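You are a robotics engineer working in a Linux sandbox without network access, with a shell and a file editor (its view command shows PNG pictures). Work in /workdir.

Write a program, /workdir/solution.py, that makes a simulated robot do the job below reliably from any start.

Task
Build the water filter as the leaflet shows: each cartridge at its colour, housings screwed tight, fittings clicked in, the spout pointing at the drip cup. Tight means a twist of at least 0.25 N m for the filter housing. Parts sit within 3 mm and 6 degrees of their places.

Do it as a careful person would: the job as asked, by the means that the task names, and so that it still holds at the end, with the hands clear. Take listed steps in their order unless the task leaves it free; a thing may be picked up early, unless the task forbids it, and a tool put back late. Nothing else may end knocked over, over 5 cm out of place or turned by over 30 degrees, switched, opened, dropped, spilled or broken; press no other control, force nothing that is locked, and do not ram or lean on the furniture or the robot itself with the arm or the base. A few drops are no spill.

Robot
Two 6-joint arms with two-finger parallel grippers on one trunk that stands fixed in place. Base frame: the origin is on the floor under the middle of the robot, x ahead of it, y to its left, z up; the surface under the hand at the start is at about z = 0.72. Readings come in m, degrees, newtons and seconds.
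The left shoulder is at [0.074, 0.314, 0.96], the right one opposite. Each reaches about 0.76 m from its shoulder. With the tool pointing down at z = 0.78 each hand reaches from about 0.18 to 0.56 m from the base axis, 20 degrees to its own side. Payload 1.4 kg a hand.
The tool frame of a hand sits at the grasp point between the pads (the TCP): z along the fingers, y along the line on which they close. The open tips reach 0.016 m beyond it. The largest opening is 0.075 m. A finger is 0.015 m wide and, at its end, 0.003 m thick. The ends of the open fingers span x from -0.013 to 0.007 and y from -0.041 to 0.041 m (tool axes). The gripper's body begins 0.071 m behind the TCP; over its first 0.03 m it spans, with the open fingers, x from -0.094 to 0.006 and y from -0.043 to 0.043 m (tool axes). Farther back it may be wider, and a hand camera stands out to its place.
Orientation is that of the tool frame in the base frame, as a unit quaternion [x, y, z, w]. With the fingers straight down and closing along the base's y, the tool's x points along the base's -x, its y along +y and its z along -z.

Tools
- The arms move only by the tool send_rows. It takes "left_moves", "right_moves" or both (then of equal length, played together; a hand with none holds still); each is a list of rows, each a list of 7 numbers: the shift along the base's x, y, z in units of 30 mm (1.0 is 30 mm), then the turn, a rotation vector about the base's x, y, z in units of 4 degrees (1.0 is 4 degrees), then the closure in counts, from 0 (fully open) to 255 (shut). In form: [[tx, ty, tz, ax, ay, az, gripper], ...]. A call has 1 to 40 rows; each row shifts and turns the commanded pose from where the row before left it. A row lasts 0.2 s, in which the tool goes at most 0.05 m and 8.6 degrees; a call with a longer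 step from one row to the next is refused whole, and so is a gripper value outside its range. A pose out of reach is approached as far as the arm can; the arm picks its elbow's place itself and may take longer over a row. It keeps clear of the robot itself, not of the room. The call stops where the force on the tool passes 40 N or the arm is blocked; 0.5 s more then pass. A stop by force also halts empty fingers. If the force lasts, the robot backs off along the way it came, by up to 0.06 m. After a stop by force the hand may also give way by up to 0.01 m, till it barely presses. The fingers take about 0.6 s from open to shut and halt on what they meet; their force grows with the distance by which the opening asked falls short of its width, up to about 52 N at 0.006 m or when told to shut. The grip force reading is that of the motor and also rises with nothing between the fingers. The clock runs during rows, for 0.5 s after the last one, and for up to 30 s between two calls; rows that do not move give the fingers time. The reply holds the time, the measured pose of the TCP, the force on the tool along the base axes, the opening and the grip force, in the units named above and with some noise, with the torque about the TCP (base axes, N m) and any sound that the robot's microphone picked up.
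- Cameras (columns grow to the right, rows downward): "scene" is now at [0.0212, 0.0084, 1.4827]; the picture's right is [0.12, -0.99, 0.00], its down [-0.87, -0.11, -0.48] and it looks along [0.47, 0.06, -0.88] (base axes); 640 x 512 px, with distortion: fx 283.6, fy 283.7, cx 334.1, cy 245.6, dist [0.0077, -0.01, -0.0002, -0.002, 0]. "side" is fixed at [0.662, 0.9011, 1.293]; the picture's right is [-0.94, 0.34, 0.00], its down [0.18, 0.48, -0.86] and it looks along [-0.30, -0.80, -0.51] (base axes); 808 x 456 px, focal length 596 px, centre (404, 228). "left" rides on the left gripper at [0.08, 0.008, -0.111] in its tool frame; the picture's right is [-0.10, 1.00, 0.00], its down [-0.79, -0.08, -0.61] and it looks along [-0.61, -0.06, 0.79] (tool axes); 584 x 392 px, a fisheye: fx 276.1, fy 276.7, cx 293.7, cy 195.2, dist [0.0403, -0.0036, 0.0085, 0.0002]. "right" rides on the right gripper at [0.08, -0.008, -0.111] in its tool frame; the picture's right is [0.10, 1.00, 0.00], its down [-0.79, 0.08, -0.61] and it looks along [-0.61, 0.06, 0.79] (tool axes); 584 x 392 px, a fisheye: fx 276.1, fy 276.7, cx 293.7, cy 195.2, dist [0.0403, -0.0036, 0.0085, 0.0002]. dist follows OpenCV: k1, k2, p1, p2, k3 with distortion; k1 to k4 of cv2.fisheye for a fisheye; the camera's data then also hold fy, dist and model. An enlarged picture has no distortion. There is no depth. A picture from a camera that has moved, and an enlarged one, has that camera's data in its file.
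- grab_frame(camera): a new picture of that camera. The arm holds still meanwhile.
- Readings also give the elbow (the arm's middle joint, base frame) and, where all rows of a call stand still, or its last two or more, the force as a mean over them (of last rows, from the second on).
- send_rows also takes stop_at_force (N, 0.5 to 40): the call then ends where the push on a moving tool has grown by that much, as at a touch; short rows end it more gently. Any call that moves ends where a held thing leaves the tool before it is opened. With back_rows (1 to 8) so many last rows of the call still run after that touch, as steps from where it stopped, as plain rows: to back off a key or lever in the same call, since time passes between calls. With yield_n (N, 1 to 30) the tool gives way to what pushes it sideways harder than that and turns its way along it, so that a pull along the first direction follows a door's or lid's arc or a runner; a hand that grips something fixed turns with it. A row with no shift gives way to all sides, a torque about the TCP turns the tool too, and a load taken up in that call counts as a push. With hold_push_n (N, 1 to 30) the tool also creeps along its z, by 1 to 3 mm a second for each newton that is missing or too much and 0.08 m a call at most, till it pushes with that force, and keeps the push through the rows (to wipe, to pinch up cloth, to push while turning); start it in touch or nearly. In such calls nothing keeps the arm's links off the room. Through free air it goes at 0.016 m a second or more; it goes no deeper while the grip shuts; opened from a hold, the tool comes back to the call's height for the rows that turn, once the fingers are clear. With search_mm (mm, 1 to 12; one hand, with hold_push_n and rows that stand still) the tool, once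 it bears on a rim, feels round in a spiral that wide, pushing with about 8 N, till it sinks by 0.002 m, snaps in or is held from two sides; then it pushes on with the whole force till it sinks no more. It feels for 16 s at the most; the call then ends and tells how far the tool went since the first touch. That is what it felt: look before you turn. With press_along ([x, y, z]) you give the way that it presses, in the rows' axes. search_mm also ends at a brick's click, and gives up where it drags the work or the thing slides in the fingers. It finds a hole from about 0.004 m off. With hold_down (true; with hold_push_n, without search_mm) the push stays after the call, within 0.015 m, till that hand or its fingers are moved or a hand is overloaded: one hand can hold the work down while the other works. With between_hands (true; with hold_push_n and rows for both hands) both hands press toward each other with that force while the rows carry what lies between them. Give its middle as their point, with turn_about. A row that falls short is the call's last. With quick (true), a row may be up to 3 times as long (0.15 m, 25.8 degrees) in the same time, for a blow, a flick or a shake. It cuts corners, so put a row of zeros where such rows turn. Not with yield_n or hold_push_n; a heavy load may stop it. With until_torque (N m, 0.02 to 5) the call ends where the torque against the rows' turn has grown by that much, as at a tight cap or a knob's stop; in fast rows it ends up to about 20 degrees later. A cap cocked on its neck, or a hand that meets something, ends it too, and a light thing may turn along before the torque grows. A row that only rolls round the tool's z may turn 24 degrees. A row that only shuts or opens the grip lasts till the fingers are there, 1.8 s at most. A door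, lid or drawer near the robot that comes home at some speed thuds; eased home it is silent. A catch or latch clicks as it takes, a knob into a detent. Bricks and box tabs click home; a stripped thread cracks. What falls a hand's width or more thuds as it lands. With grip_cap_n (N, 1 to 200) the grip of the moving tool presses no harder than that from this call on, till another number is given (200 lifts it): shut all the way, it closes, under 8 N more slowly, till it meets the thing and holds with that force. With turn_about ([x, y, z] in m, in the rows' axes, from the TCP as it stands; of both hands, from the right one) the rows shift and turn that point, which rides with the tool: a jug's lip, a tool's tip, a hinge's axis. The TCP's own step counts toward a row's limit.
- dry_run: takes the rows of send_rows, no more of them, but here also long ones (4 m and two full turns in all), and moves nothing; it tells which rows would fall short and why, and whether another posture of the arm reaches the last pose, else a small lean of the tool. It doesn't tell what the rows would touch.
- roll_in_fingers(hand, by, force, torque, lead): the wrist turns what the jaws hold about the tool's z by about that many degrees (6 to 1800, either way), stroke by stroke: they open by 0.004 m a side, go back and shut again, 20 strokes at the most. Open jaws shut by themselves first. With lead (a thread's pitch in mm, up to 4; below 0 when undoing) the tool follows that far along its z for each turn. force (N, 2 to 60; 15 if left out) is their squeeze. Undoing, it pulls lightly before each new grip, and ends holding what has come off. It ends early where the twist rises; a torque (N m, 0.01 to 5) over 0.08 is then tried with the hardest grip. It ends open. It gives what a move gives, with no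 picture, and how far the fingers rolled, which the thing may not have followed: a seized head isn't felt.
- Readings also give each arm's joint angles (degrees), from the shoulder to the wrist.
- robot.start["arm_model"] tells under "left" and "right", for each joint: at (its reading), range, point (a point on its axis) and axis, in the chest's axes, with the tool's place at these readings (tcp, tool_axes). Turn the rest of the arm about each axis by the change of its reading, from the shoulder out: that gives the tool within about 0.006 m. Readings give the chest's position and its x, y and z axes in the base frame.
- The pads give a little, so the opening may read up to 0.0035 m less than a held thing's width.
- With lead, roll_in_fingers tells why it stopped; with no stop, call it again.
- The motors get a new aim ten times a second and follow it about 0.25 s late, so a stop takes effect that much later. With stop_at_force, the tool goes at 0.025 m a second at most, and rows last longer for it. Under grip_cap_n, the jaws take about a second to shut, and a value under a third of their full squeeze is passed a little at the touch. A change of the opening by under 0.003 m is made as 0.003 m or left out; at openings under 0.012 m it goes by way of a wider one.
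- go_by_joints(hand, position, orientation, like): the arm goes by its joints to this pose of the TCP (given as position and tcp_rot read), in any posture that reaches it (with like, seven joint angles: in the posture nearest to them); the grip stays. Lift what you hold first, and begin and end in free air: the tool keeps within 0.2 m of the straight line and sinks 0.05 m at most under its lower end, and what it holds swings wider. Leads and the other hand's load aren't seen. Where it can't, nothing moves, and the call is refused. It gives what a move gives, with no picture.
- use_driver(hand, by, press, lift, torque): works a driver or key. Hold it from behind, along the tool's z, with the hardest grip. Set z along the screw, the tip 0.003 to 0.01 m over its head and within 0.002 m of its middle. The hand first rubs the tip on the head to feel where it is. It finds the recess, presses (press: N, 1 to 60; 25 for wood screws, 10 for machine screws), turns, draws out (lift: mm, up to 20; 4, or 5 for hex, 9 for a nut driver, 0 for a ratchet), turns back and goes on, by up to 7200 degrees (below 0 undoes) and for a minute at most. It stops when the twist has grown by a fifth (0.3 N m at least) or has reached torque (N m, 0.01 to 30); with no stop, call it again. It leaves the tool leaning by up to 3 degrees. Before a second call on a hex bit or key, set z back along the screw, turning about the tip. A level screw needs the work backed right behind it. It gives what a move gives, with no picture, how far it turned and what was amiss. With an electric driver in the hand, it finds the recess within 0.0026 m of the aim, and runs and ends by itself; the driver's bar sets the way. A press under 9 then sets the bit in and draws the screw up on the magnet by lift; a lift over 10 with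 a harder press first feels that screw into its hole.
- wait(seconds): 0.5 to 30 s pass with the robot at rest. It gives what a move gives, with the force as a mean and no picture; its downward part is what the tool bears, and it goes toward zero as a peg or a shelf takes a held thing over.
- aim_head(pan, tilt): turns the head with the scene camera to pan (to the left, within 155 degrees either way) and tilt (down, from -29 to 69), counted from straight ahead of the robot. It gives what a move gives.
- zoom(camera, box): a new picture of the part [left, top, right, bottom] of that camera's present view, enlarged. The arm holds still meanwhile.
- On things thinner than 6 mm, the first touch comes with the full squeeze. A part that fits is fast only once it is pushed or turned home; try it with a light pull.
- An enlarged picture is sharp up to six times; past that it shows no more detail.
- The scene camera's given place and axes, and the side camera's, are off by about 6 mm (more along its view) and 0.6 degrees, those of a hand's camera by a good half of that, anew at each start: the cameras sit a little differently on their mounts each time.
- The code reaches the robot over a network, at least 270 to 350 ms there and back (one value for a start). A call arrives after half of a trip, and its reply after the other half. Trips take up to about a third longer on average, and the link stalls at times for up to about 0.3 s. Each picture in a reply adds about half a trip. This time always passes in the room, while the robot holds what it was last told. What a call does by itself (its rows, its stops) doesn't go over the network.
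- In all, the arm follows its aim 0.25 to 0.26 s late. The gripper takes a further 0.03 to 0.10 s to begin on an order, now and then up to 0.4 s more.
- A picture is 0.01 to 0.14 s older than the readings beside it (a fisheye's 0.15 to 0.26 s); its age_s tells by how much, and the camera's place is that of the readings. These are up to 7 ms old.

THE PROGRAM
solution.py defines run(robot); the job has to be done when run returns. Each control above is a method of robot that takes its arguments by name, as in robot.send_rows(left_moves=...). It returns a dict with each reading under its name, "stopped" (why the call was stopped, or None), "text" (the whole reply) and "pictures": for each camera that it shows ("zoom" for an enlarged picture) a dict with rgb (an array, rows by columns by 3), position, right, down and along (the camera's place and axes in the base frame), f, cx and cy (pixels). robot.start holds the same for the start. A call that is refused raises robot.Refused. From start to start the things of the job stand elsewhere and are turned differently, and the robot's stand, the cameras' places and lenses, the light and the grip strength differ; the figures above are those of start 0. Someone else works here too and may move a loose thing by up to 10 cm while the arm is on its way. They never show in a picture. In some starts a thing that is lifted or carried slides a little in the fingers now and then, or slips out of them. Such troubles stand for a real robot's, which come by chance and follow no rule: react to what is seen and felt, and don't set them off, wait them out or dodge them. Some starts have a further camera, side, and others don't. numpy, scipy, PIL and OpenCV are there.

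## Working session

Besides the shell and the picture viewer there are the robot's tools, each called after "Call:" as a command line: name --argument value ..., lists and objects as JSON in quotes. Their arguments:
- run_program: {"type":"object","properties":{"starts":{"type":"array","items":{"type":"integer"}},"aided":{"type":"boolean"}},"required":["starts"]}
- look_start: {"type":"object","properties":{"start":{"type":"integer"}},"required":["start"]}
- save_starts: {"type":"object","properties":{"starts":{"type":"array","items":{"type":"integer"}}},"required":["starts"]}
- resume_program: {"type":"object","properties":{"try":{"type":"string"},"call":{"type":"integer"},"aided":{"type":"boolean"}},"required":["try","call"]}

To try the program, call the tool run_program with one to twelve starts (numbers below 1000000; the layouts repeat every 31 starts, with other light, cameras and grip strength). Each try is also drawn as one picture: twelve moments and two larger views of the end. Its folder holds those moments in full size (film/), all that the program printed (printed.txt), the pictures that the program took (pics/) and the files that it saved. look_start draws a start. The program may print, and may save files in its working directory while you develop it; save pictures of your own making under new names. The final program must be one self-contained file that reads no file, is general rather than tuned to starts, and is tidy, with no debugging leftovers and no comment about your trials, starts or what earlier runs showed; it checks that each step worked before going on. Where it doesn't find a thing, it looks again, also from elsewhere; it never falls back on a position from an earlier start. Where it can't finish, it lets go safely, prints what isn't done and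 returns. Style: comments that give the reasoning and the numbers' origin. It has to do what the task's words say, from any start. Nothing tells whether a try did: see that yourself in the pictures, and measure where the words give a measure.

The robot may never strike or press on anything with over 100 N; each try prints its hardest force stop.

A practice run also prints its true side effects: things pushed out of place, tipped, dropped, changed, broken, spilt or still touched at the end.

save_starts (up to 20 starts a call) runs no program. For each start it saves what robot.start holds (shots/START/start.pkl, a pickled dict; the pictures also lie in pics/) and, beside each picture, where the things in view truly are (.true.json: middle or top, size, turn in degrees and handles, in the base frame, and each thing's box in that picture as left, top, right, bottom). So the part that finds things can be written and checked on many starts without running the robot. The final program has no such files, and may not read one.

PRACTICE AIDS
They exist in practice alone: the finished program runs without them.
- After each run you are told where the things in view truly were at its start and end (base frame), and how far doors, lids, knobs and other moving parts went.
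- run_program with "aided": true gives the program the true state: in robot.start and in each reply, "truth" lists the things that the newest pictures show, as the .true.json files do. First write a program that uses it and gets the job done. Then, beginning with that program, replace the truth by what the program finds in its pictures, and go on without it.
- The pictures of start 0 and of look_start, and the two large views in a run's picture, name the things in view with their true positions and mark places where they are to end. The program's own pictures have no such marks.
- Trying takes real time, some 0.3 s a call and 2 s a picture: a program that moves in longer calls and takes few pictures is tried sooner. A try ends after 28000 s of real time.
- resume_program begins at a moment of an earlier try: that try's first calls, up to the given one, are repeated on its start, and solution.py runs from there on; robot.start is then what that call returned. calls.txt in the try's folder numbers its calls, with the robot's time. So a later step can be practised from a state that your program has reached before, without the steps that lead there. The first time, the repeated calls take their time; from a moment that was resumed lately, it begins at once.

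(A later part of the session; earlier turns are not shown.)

Call:
run_program --starts '[0]' --aided true

```text
start 0: the program ran to its end; ended at 7 s after 8 calls; force stops 1, the hardest at 40 N; side effects: none; picture: runs/004_start0/film.png
truly, at the start (base frame, m): water filter base middle [0.483, 0.079, 0.75], turned -94.0 degrees; seal ring middle [0.312, 0.158, 0.734], turned -81.0 degrees; sediment cartridge middle [0.304, 0.233, 0.777], turned 176.0 degrees; spacer disc middle [0.322, -0.364, 0.725], turned -51.0 degrees; seal ring middle [0.326, 0.071, 0.734], turned -81.0 degrees; carbon cartridge middle [0.484, 0.269, 0.777], turned -87.0 degrees; spacer disc middle [0.408, -0.328, 0.725], turned 30.0 degrees; seal ring middle [0.339, -0.015, 0.734], turned -81.0 degrees; ceramic cartridge middle [0.578, 0.317, 0.777], turned 89.0 degrees; spacer disc middle [0.502, -0.12, 0.725], turned 43.0 degrees; drip cup middle [0.264, -0.138, 0.73], turned -113.0 degrees; drip grid middle [0.282, 0.417, 0.733], turned 81.0 degrees; filter housing middle [0.355, 0.361, 0.785], turned -84.0 degrees; filter housing middle [0.463, 0.343, 0.785], turned -71.0 degrees; filter housing middle [0.663, 0.407, 0.748], turned -4.0 degrees; inlet nipple middle [0.606, -0.161, 0.73], turned 82.0 degrees
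truly, at the end (base frame, m): water filter base middle [0.483, 0.079, 0.75], turned -94.0 degrees; seal ring middle [0.312, 0.158, 0.734], turned -81.0 degrees; sediment cartridge middle [0.304, 0.233, 0.777], turned 176.0 degrees; spacer disc middle [0.322, -0.364, 0.725], turned -51.0 degrees; seal ring middle [0.326, 0.071, 0.734], turned -81.0 degrees; carbon cartridge middle [0.484, 0.269, 0.777], turned -87.0 degrees; spacer disc middle [0.408, -0.328, 0.725], turned 30.0 degrees; seal ring middle [0.339, -0.015, 0.734], turned -81.0 degrees; ceramic cartridge middle [0.578, 0.317, 0.777], turned 89.0 degrees; spacer disc middle [0.502, -0.12, 0.725], turned 43.0 degrees; drip cup middle [0.264, -0.138, 0.73], turned -113.0 degrees; drip grid middle [0.282, 0.417, 0.733], turned 81.0 degrees; filter housing middle [0.355, 0.361, 0.785], turned -84.0 degrees; filter housing middle [0.463, 0.343, 0.785], turned -71.0 degrees; filter housing middle [0.663, 0.407, 0.748], turned -4.0 degrees; inlet nipple middle [0.606, -0.161, 0.73], turned 82.0 degrees
0, 'foot_top_z': [0.732, 0.736]}, {'name': 'sediment cartridge', 'centre': [0.304, 0.233, 0.777], 'size': [0.037, 0.037, 0.115], 'yaw': 176.0, 'tilt': 0, 'foot_top_z': [0.72, 0.835]}, {'name': 'spacer disc', 'centre': [0.322, -0.364, 0.725], 'size': [0.046, 0.046, 0.01], 'yaw': -51.0, 'tilt': 0, 'foot_top_z': [0.72, 0.73]}, {'name': 'seal ring', 'centre': [0.326, 0.071, 0.734], 'size': [0.057, 0.057, 0.004], 'yaw': -81.0, 'tilt': 0, 'foot_top_z': [0.732, 0.736]}, {'name': 'carbon cartridge', 'centre': [0.484, 0.269, 0.777], 'size': [0.037, 0.037, 0.115], 'yaw': -87.0, 'tilt': 0, 'foot_top_z': [0.72, 0.835]}, {'name': 'spacer disc', 'centre': [0.408, -0.328, 0.725], 'size': [0.046, 0.046, 0.01], 'yaw': 30.0, 'tilt':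 0, 'foot_top_z': [0.72, 0.73]}, {'name': 'seal ring', 'centre': [0.339, -0.015, 0.734], 'size': [0.057, 0.057, 0.004], 'yaw': -81.0, 'tilt': 0, 'foot_top_z': [0.732, 0.736]}, {'name': 'ceramic cartridge', 'centre': [0.578, 0.317, 0.777], 'size': [0.037, 0.037, 0.115], 'yaw': 89.0, 'tilt': 0, 'foot_top_z': [0.72, 0.835]}, {'name': 'spacer disc', 'centre': [0.502, -0.12, 0.725], 'size': [0.046, 0.046, 0.01], 'yaw': 43.0, 'tilt': 0, 'foot_top_z': [0.72, 0.73]}, {'name': 'drip cup', 'centre': [0.264, -0.138, 0.73], 'size': [0.078, 0.049, 0.02], 'yaw': -113.0, 'tilt': 0, 'foot_top_z': [0.72, 0.74]}, {'name': 'drip grid', 'centre': [0.282, 0.417, 0.733], 'size': [0.07, 0.041, 0.026], 'yaw': 81.0, 'tilt': 0, 'foot_top_z': [0.72, 0.746]}, {'name': 'filter housing', 'centre': [0.355, 0.361, 0.785], 'size': [0.058, 0.058, 0.13], 'yaw': -84.0, 'tilt': 0, 'foot_top_z': [0.72, 0.85]}, {'name': 'filter housing', 'centre': [0.463, 0.343, 0.785], 'size': [0.058, 0.058, 0.13], 'yaw': -71.0, 'tilt': 0, 'foot_top_z': [0.72, 0.85]}, {'name': 'filter housing', 'centre': [0.663, 0.407, 0.748], 'size': [0.058, 0.058, 0.13], 'yaw': -4.0, 'tilt': 91, 'foot_top_z': [0.718, 0.778]}, {'name': 'inlet nipple', 'centre': [0.606, -0.161, 0.73], 'size': [0.02, 0.02, 0.052], 'yaw': 82.0, 'tilt': 90, 'foot_top_z': [0.719, 0.741]}]
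['Refused', '__class__', '__delattr__', '__dict__', '__dir__', '__doc__', '__eq__', '__firstlineno__', '__format__', '__ge__', '__getattr__', '__getattribute__', '__getstate__', '__gt__', '__hash__', '__init__', '__init_subclass__', '__le__', '__lt__', '__module__', '__ne__', '__new__', '__reduce__', '__reduce_ex__', '__repr__', '__setattr__', '__sizeof__', '__static_attributes__', '__str__', '__subclasshook__', '__weakref__', '_answer', '_n', 'start']
```

```bash
cd /workdir; ls -R runs/004_start0 | head -60; cat runs/004_start0/calls.txt; cut -c1-400 runs/004_start0/printed.txt | head -70
```

```text
runs/004_start0:
calls.txt
film
film.png
pics
printed.txt
solution.py

runs/004_start0/film:
00_0s.png
01_0s.png
02_0s.png
03_4s.png
04_4s.png
05_4s.png
06_4s.png
07_4s.png
08_4s.png
09_7s.png
10_7s.png
11_7s.png

runs/004_start0/pics:
000_left.json
000_left.png
000_right.json
000_right.png
000_scene.json
000_scene.png
000_side.json
000_side.png
002_scene.json
002_scene.png
003_zoom.json
003_zoom.png
004_zoom.json
004_zoom.png
005_zoom.json
005_zoom.png
006_zoom.json
006_zoom.png
007_zoom.json
007_zoom.png
008_zoom.json
008_zoom.png
1 3.8 s send_rows
2 4.1 s grab_frame
3 4.5 s zoom
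4 5.0 s zoom
5 5.5 s zoom
6 5.9 s zoom
7 6.4 s zoom
8 6.8 s zoom
time_s: 3.8
left_position: [0.2148, 0.5093, 0.9839]
left_tcp_rot: [-0.001, 1.0, 0.004, -0.008]
left_force: [0.5, -0.2, 0.1]
left_ft_torque: [-0.03, -0.02, 0.05]
left_opening: 0.075
left_finger_force: 0.0
left_joint angles: [-46.0, 3.8, 0.0, 100.0, 76.5, 91.0, -45.8]
left_elbow: [0.0861, 0.3269, 1.2228]
right_position: [0.2623, -0.3845, 1.0305]
right_tcp_rot: [-0.061, 0.998, 0.028, -0.02]
right_force: [2.6, 0.7, 1.7]
right_ft_torque: [0.14, 0.13, -0.04]
right_opening: 0.075
right_finger_force: 0.0
right_joint angles: [-19.1, 0.9, 0.0, 92.7, 89.8, 87.9, -26.2]
right_elbow: [0.0829, -0.3082, 1.2241]
right joints allow a turn about the tool's z of: [0.0, 0.0]
the right forearm leant on something, up to 39 N
chest position: [-0.0, -0.0001, 0.96]
chest axes: [[1.0, -0.0001, 0.0], [0.0001, 1.0, 0.0], [0.0, 0.0, 1.0]]
head pan, tilt: [7.2, 61.5]
hardest press of base, trunk or arm so far: 39 N
stops so far: 1, the hardest at 40 N
stopped in row 14 (right hand): the force on the tool passed its limit at 40 N (the readings are from after the stop); the commanded pose is now the measured one
dict_keys(['stopped', 'text', 'time_s', 'left_position', 'left_tcp_rot', 'left_force', 'left_ft_torque', 'left_opening', 'left_finger_force', 'left_joint angles', 'left_elbow', 'right_position', 'right_tcp_rot', 'right_force', 'right_ft_torque', 'right_opening', 'right_finger_force', 'right_joint angles', 'right_elbow', "right joints allow a turn about the tool's z of", 'the right forearm leant on
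taken
dict_keys(['stopped', 'text', 'taken', 'truth', 'pictures'])
4.00 times; it has an f, cx and cy of its own {'position': array([0.0213, 0.0085, 1.4827]), 'right': array([ 1.246e-01, -9.922e-01,  1.000e-04]), 'down': array([-0.8718, -0.1095, -0.4775]), 'along': array([ 0.4738,  0.0594, -0.8786]), 'f': 1134.1, 'cx': 255.6, 'cy': 641.8, 'age_s': 0.1, 'rgb': (512, 640, 3)}
5.98 times; it has an f, cx and cy of its own {'position': array([0.0213, 0.0085, 1.4827]), 'right': array([ 1.246e-01, -9.922e-01,  1.000e-04]), 'down': array([-0.8718, -0.1095, -0.4775]), 'along': array([ 0.4738,  0.0594, -0.8786]), 'f': 1697.0, 'cx': 382.5, 'cy': 946.2, 'age_s': 0.118, 'rgb': (512, 640, 3)}
5.97 times; it has an f, cx and cy of its own {'position': array([0.0213, 0.0085, 1.4827]), 'right': array([ 1.246e-01, -9.922e-01,  1.000e-04]), 'down': array([-0.8718, -0.1095, -0.4775]), 'along': array([ 0.4738,  0.0594, -0.8786]), 'f': 1694.2, 'cx': 24.2, 'cy': 945.9, 'age_s': 0.089, 'rgb': (512, 640, 3)}
5.99 times; it has an f, cx and cy of its own {'position': array([0.0213, 0.0085, 1.4827]), 'right': array([ 1.246e-01, -9.922e-01,  1.000e-04]), 'down': array([-0.8718, -0.1095, -0.4775]), 'along': array([ 0.4738,  0.0594, -0.8786]), 'f': 1698.3, 'cx': 382.8, 'cy': 678.2, 'age_s': 0.094, 'rgb': (512, 640, 3)}
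5.97 times; it has an f, cx and cy of its own {'position': array([0.0213, 0.0085, 1.4827]), 'right': array([ 1.246e-01, -9.922e-01,  1.000e-04]), 'down': array([-0.8718, -0.1095, -0.4775]), 'along': array([ 0.4738,  0.0594, -0.8786]), 'f': 1694.2, 'cx': 24.2, 'cy': 677.5, 'age_s': 0.089, 'rgb': (512, 640, 3)}
5.96 times; it has an f, cx and cy of its own {'position': array([0.0213, 0.0085, 1.4827]), 'right': array([ 1.246e-01, -9.922e-01,  1.000e-04]), 'down': array([-0.8718, -0.1095, -0.4775]), 'along': array([ 0.4738,  0.0594, -0.8786]), 'f': 1689.0, 'cx': 352.7, 'cy': 390.5, 'age_s': 0.107, 'rgb': (512, 640, 3)}
[{'name': 'water filter base', 'centre': [0.483, 0.079, 0.75], 'size': [0.28, 0.16, 0.06], 'yaw': -94.0, 'tilt': 0, 'foot_top_z': [0.72, 0.78]}, {'name': 'seal ring', 'centre': [0.312, 0.158, 0.734], 'size': [0.057, 0.057, 0.004], 'yaw': -81.0, 'tilt': 0, 'foot_top_z': [0.732, 0.736]}, {'name': 'sediment cartridge', 'centre': [0.304, 0.233, 0.777], 'size': [0.037, 0.037, 0.115], 'yaw': 176.0, 'til
['Refused', '__class__', '__delattr__', '__dict__', '__dir__', '__doc__', '__eq__', '__firstlineno__', '__format__', '__ge__', '__getattr__', '__getattribute__', '__getstate__', '__gt__', '__hash__', '__init__', '__init_subclass__', '__le__', '__lt__', '__module__', '__ne__', '__new__', '__reduce__', '__reduce_ex__', '__repr__', '__setattr__', '__sizeof__', '__static_attributes__', '__str__', '__s
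```

View /workdir/runs/004_start0/film.png

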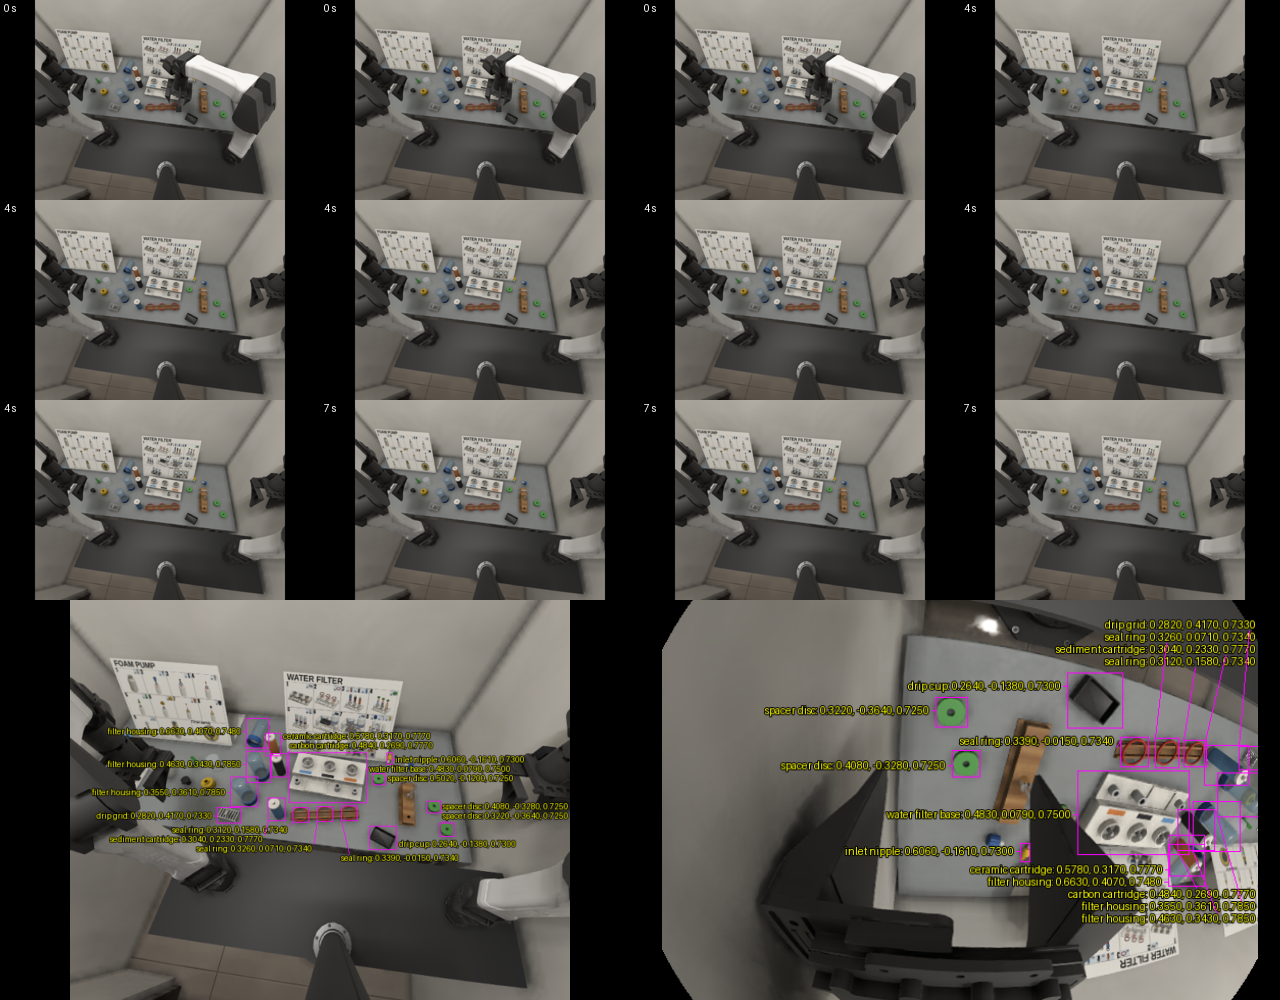

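```bash
cd /workdir; python3 -c "
import cv2,numpy as np
ims=[cv2.imread(f'runs/004_start0/pics/00{i}_zoom.png') for i in (4,5,6,7)]
im=np.vstack([np.hstack(ims[:2]),np.hstack(ims[2:])])
cv2.imwrite('pics/leaf.png',cv2.resize(im,None,fx=1.4,fy=1.4,interpolation=cv2.INTER_CUBIC))
"
```

```text
(no output)
```

View /workdir/pics/leaf.png

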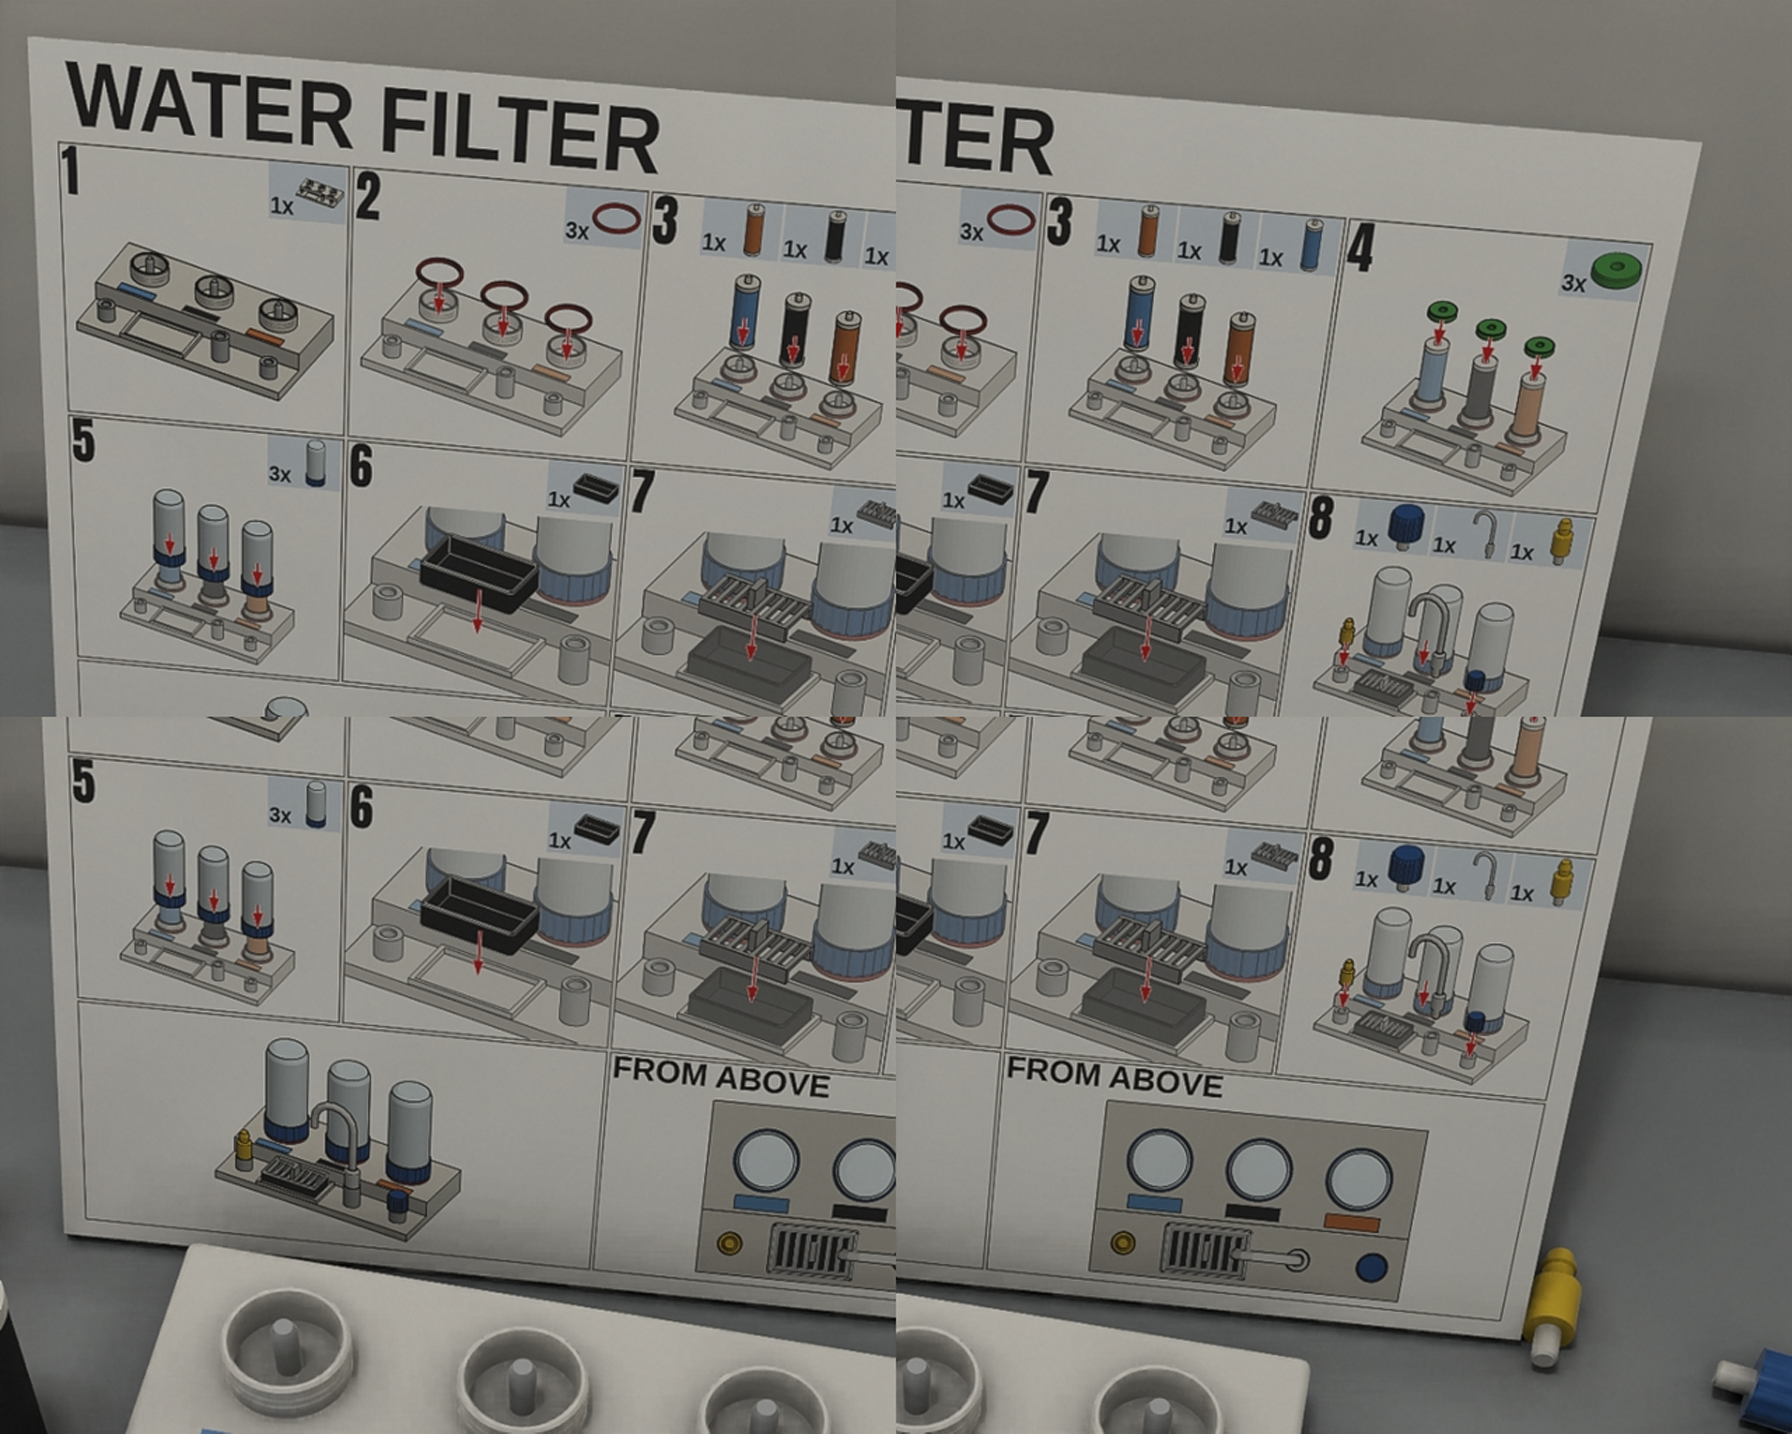

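View /workdir/runs/004_start0/pics/008_zoom.png

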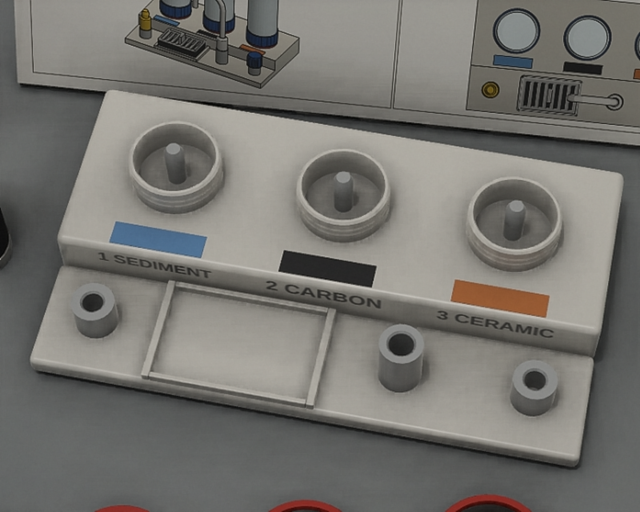

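```bash
cd /workdir; cat > lay.py <<'E'
import json,glob
def layout(s):
    T={}
    for f in glob.glob(f'/workdir/shots/{s}/pics/*.true.json'):
        for t in json.load(open(f))['things']:
            T[(t['name'],tuple(t['centre']))]=t
    return list(T.values())
if __name__=='__main__':
    import collections,numpy as np
    A=collections.defaultdict(list)
    for s in range(31):
        L=layout(s)
        for t in L: A[t['name']].append(t['centre']+[t['yaw'],t['tilt']]+t['size'])
        b=[t for t in L if 'base' in t['name']][0]
        print(s,len(L),'base',b['centre'][:2],b['yaw'],'| H',[(t['centre'][0],t['centre'][1],int(t['yaw']) if t['tilt']>30 else 'up') for t in L if 'housing' in t['name']],'| N',[(t['centre'][0],t['centre'][1],t['yaw'],t['tilt']) for t in L if 'nipple' in t['name']])
    np.set_printoptions(precision=3,suppress=True,linewidth=200)
    for k,v in A.items():
        v=np.array(v); print(k,len(v),v.min(0),v.max(0))
E
python3 lay.py; pip list 2>/dev/null
```

```text
0 16 base [0.483, 0.079] -94.0 | H [(0.355, 0.361, 'up'), (0.463, 0.343, 'up'), (0.663, 0.407, -4)] | N [(0.606, -0.161, 82.0, 90)]
1 16 base [0.418, 0.067] -96.0 | H [(0.276, 0.451, 134), (0.5, 0.264, 'up'), (0.479, 0.426, 38)] | N [(0.493, -0.258, -42.0, 90)]
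2 16 base [0.451, 0.015] -96.0 | H [(0.296, 0.381, 133), (0.431, 0.346, -101), (0.57, 0.324, -153)] | N [(0.522, -0.404, -20.0, 90)]
3 16 base [0.414, 0.078] -88.0 | H [(0.276, 0.451, 171), (0.417, 0.376, -81), (0.556, 0.358, -108)] | N [(0.345, -0.134, 48.0, 90)]
4 16 base [0.41, 0.01] -90.0 | H [(0.312, 0.31, 'up'), (0.395, 0.292, 'up'), (0.608, 0.324, 27)] | N [(0.412, -0.231, 111.0, 90)]
5 16 base [0.46, 0.01] -90.0 | H [(0.322, 0.329, 5), (0.531, 0.407, -175), (0.511, 0.325, 'up')] | N [(0.375, -0.159, 47.0, 90)]
6 16 base [0.398, 0.049] -98.0 | H [(0.249, 0.466, 101), (0.387, 0.417, -163), (0.549, 0.428, -140)] | N [(0.579, -0.193, -70.0, 90)]
7 16 base [0.438, 0.061] -87.0 | H [(0.268, 0.372, -111), (0.377, 0.358, 'up'), (0.599, 0.384, 84)] | N [(0.446, -0.164, -68.0, 90)]
8 16 base [0.436, 0.059] -88.0 | H [(0.298, 0.434, 124), (0.432, 0.404, -94), (0.547, 0.396, 69)] | N [(0.332, -0.034, 157.0, 90)]
9 16 base [0.461, -0.053] 90.0 | H [(0.298, 0.361, 80), (0.415, 0.228, 'up'), (0.577, 0.299, -155)] | N [(0.358, -0.495, -9.0, 90)]
10 16 base [0.46, 0.01] -90.0 | H [(0.265, 0.256, 'up'), (0.409, 0.392, 168), (0.604, 0.347, 166)] | N [(0.589, -0.335, 109.0, 90)]
11 16 base [0.463, 0.017] -90.0 | H [(0.334, 0.381, -158), (0.479, 0.38, -130), (0.628, 0.362, -40)] | N [(0.517, -0.303, -120.0, 79)]
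12 16 base [0.487, -0.012] 92.0 | H [(0.302, 0.391, 99), (0.443, 0.305, 'up'), (0.535, 0.308, 11)] | N [(0.452, -0.38, 158.0, 90)]
13 16 base [0.413, -0.031] -82.0 | H [(0.27, 0.309, 163), (0.397, 0.339, 33), (0.529, 0.342, 152)] | N [(0.329, -0.198, 171.0, 90)]
14 16 base [0.419, 0.07] -93.0 | H [(0.321, 0.357, 'up'), (0.438, 0.385, 45), (0.652, 0.349, -154)] | N [(0.249, -0.228, 152.0, 90)]
15 16 base [0.485, 0.077] -95.0 | H [(0.366, 0.425, 80), (0.461, 0.39, 'up'), (0.684, 0.355, -58)] | N [(0.228, -0.038, -152.0, 90)]
16 16 base [0.456, 0.07] 76.0 | H [(0.359, 0.374, 94), (0.529, 0.32, 'up'), (0.52, 0.433, 28)] | N [(0.543, -0.235, 79.0, 90)]
17 16 base [0.484, -0.049] -95.0 | H [(0.33, 0.363, 58), (0.452, 0.35, 'up'), (0.648, 0.356, 142)] | N [(0.294, -0.268, 178.0, 90)]
18 16 base [0.427, 0.036] -87.0 | H [(0.31, 0.366, 28), (0.443, 0.305, 'up'), (0.476, 0.389, 124)] | N [(0.501, -0.35, 95.0, 90)]
19 16 base [0.439, 0.046] -93.0 | H [(0.304, 0.324, 65), (0.4, 0.325, 'up'), (0.595, 0.371, -50)] | N [(0.186, 0.004, -127.0, 90)]
20 16 base [0.463, 0.066] -88.0 | H [(0.364, 0.441, -162), (0.502, 0.445, 60), (0.622, 0.298, -140)] | N [(0.362, -0.188, 12.0, 90)]
21 16 base [0.459, -0.012] -86.0 | H [(0.319, 0.269, -90), (0.409, 0.363, 135), (0.615, 0.315, 8)] | N [(0.233, -0.228, -103.0, 90)]
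22 16 base [0.473, 0.02] -81.0 | H [(0.336, 0.367, -103), (0.473, 0.396, 162), (0.633, 0.306, -6)] | N [(0.463, -0.175, -41.0, 90)]
23 16 base [0.428, 0.017] -88.0 | H [(0.397, 0.377, 14), (0.464, 0.296, 'up'), (0.554, 0.364, 100)] | N [(0.177, -0.264, 41.0, 90)]
24 16 base [0.494, 0.014] -92.0 | H [(0.326, 0.335, 2), (0.443, 0.305, 'up'), (0.6, 0.316, 108)] | N [(0.515, -0.214, -120.0, 90)]
25 16 base [0.477, -0.008] -90.0 | H [(0.352, 0.337, 'up'), (0.442, 0.339, -55), (0.606, 0.343, -69)] | N [(0.228, 0.015, -62.0, 90)]
26 16 base [0.443, 0.01] -91.0 | H [(0.411, 0.399, -20), (0.426, 0.295, 'up'), (0.57, 0.376, 103)] | N [(0.323, -0.385, 114.0, 90)]
27 16 base [0.437, 0.043] -90.0 | H [(0.252, 0.436, 116), (0.413, 0.364, 149), (0.609, 0.411, -74)] | N [(0.446, -0.183, 16.0, 90)]
28 16 base [0.475, 0.0] -93.0 | H [(0.356, 0.394, -38), (0.432, 0.292, 'up'), (0.599, 0.284, -167)] | N [(0.427, -0.355, 35.0, 90)]
29 16 base [0.491, 0.032] -92.0 | H [(0.317, 0.303, 'up'), (0.443, 0.305, 'up'), (0.528, 0.358, 42)] | N [(0.299, -0.374, 153.0, 90)]
30 16 base [0.404, 0.041] -86.0 | H [(0.235, 0.39, -106), (0.388, 0.42, 12), (0.528, 0.388, 136)] | N [(0.418, -0.308, -110.0, 90)]
water filter base 31 [  0.398  -0.053   0.75  -98.      0.      0.28    0.16    0.06 ] [ 0.494  0.079  0.75  92.     0.     0.28   0.16   0.06 ]
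seal ring 93 [   0.21    -0.133    0.734 -101.       0.       0.057    0.057    0.004] [  0.339   0.213   0.734 -80.      0.      0.057   0.057   0.004]
sediment cartridge 31 [   0.216    0.195    0.777 -175.       0.       0.037    0.037    0.115] [  0.44    0.33    0.777 180.      0.      0.037   0.037   0.115]
spacer disc 93 [   0.202   -0.474    0.725 -177.       0.       0.046    0.046    0.01 ] [  0.683  -0.035   0.725 168.      0.      0.046   0.046   0.01 ]
carbon cartridge 31 [   0.329    0.143    0.777 -165.       0.       0.037    0.037    0.115] [  0.558   0.326   0.777 178.      0.      0.037   0.037   0.115]
ceramic cartridge 31 [   0.458    0.184    0.777 -162.       0.       0.037    0.037    0.115] [  0.66    0.36    0.777 172.      0.      0.037   0.037   0.115]
drip cup 31 [   0.215   -0.249    0.73  -172.       0.       0.078    0.049    0.02 ] [  0.364  -0.082   0.73  173.      0.      0.078   0.049   0.02 ]
drip grid 31 [   0.206    0.159    0.733 -168.       0.       0.07     0.041    0.026] [  0.469   0.417   0.733 178.      0.      0.07    0.041   0.026]
filter housing 93 [   0.235    0.228    0.748 -175.       0.       0.058    0.058    0.13 ] [  0.684   0.466   0.785 171.     91.      0.058   0.058   0.13 ]
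inlet nipple 31 [   0.177   -0.495    0.73  -152.      79.       0.02     0.02     0.052] [  0.606   0.015   0.74  178.     90.      0.02    0.02    0.052]
```

View /workdir/pics/sheet9.png

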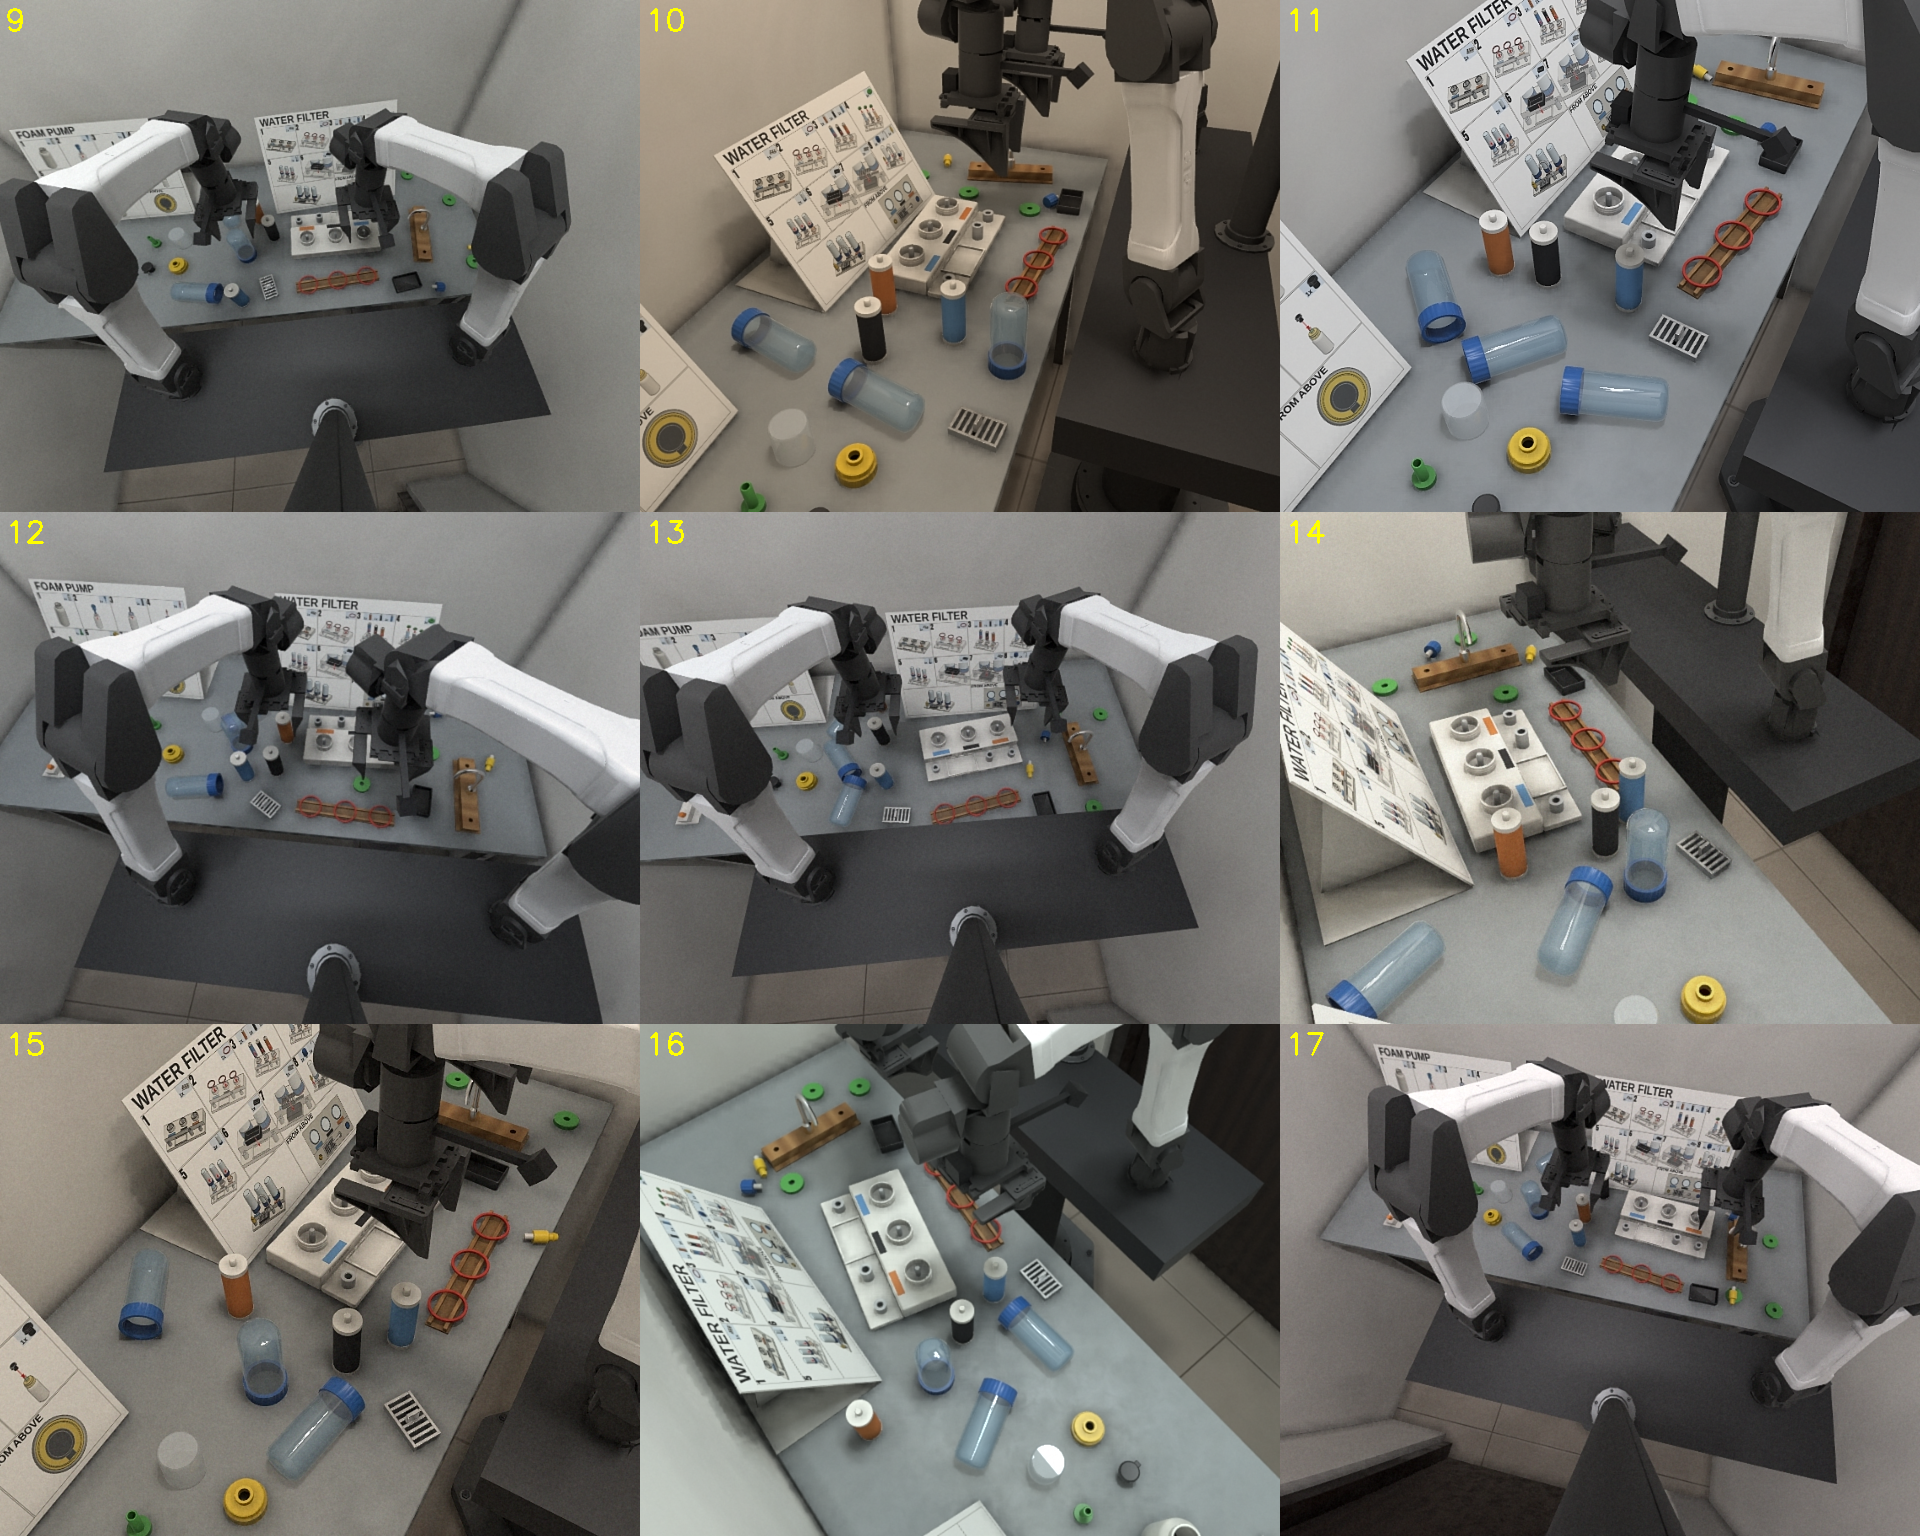

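```bash
cd /workdir; cat > kin0.py <<'E'
import pickle,numpy as np
from scipy.spatial.transform import Rotation as Rot
np.set_printoptions(precision=4,suppress=True,linewidth=200)
IDX=[0,1,3,4,5,6]
def chain(m,q):
    R=np.eye(3);t=np.zeros(3);P=[];A=[]
    for k,i in enumerate(IDX):
        p=np.array(m['point'][i]);a=np.array(m['axis'][i]);a=a/np.linalg.norm(a)
        P.append(R@p+t);A.append(R@a)
        Ri=Rot.from_rotvec(a*np.radians(q[k]-m['at'][i])).as_matrix()
        t=t+R@(p-Ri@p);R=R@Ri
    return np.array(P),np.array(A),R@np.array(m['tcp'])+t,R@np.array(m['tool_axes']).T
if __name__=='__main__':
  for s in (0,1,7):
    d=pickle.load(open(f'shots/{s}/start.pkl','rb'))
    for h in ('left','right'):
        P,A,p,R=chain(d['arm_model'][h],[0,0,90,0,90,0])
        print(s,h);print(np.hstack([P,A]));print(p,R.ravel())
E
python3 kin0.py
```

```text
0 left
[[ 0.06    0.3    -0.0409  0.      0.     -1.    ]
 [ 0.08    0.3     0.     -0.0001  1.      0.    ]
 [ 0.08    0.2999  0.264  -0.0001  1.     -0.    ]
 [ 0.3249  0.3     0.324  -0.0001  1.      0.    ]
 [ 0.399   0.3     0.3636 -0.     -0.      1.    ]
 [ 0.4342  0.3     0.324  -1.     -0.0001 -0.0001]]
[0.5652 0.3001 0.2801] [ 0.     -0.0001  1.      0.      1.      0.0001 -1.      0.0001  0.0001]
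0 right
[[ 0.06   -0.3    -0.0409  0.      0.      1.    ]
 [ 0.08   -0.3     0.     -0.      1.      0.    ]
 [ 0.0801 -0.3     0.264  -0.      1.     -0.    ]
 [ 0.325  -0.3     0.324  -0.      1.      0.    ]
 [ 0.399  -0.3     0.3635  0.0001  0.0001 -1.    ]
 [ 0.4343 -0.3     0.3241  1.     -0.      0.    ]]
[ 0.5653 -0.3     0.28  ] [ 0. -0.  1.  0.  1. -0. -1.  0.  0.]
1 left
[[ 0.06    0.3    -0.0409  0.      0.     -1.    ]
 [ 0.08    0.2999 -0.     -0.0001  1.      0.    ]
 [ 0.08    0.3     0.264  -0.0001  1.     -0.    ]
 [ 0.325   0.3     0.324  -0.0001  1.     -0.    ]
 [ 0.3991  0.3     0.3635  0.0001  0.      1.    ]
 [ 0.4343  0.3     0.324  -1.     -0.0001  0.    ]]
[0.5653 0.3001 0.28  ] [-0.     -0.      1.      0.      1.      0.0001 -1.      0.     -0.    ]
1 right
[[ 0.06   -0.3    -0.0409  0.      0.      1.    ]
 [ 0.08   -0.3     0.     -0.      1.      0.    ]
 [ 0.08   -0.3     0.264  -0.      1.      0.    ]
 [ 0.325  -0.3     0.3241 -0.      1.     -0.    ]
 [ 0.399  -0.3     0.3635  0.     -0.0001 -1.    ]
 [ 0.4343 -0.3     0.324   1.      0.      0.    ]]
[ 0.5653 -0.3     0.28  ] [ 0.     -0.0001  1.     -0.0001  1.      0.     -1.     -0.0001  0.    ]
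7 left
[[ 0.06    0.3    -0.0409  0.      0.     -1.    ]
 [ 0.08    0.3     0.      0.0001  1.      0.    ]
 [ 0.08    0.3     0.264   0.0001  1.      0.    ]
 [ 0.325   0.3     0.3239  0.0001  1.     -0.    ]
 [ 0.399   0.3     0.3635  0.0001 -0.      1.    ]
 [ 0.4343  0.2999  0.324  -1.      0.     -0.    ]]
[0.5653 0.2999 0.2799] [ 0. -0.  1.  0.  1. -0. -1.  0.  0.]
7 right
[[ 0.06   -0.3    -0.0409  0.      0.      1.    ]
 [ 0.08   -0.2999  0.      0.0001  1.      0.    ]
 [ 0.08   -0.3     0.264   0.0001  1.      0.    ]
 [ 0.325  -0.2999  0.3239  0.0001  1.     -0.    ]
 [ 0.399  -0.3     0.3634 -0.0001 -0.0001 -1.    ]
 [ 0.4342 -0.3     0.3239  1.     -0.0001 -0.0002]]
[ 0.5653 -0.3     0.2799] [-0.0002 -0.      1.      0.      1.     -0.0001 -1.      0.     -0.0002]
```

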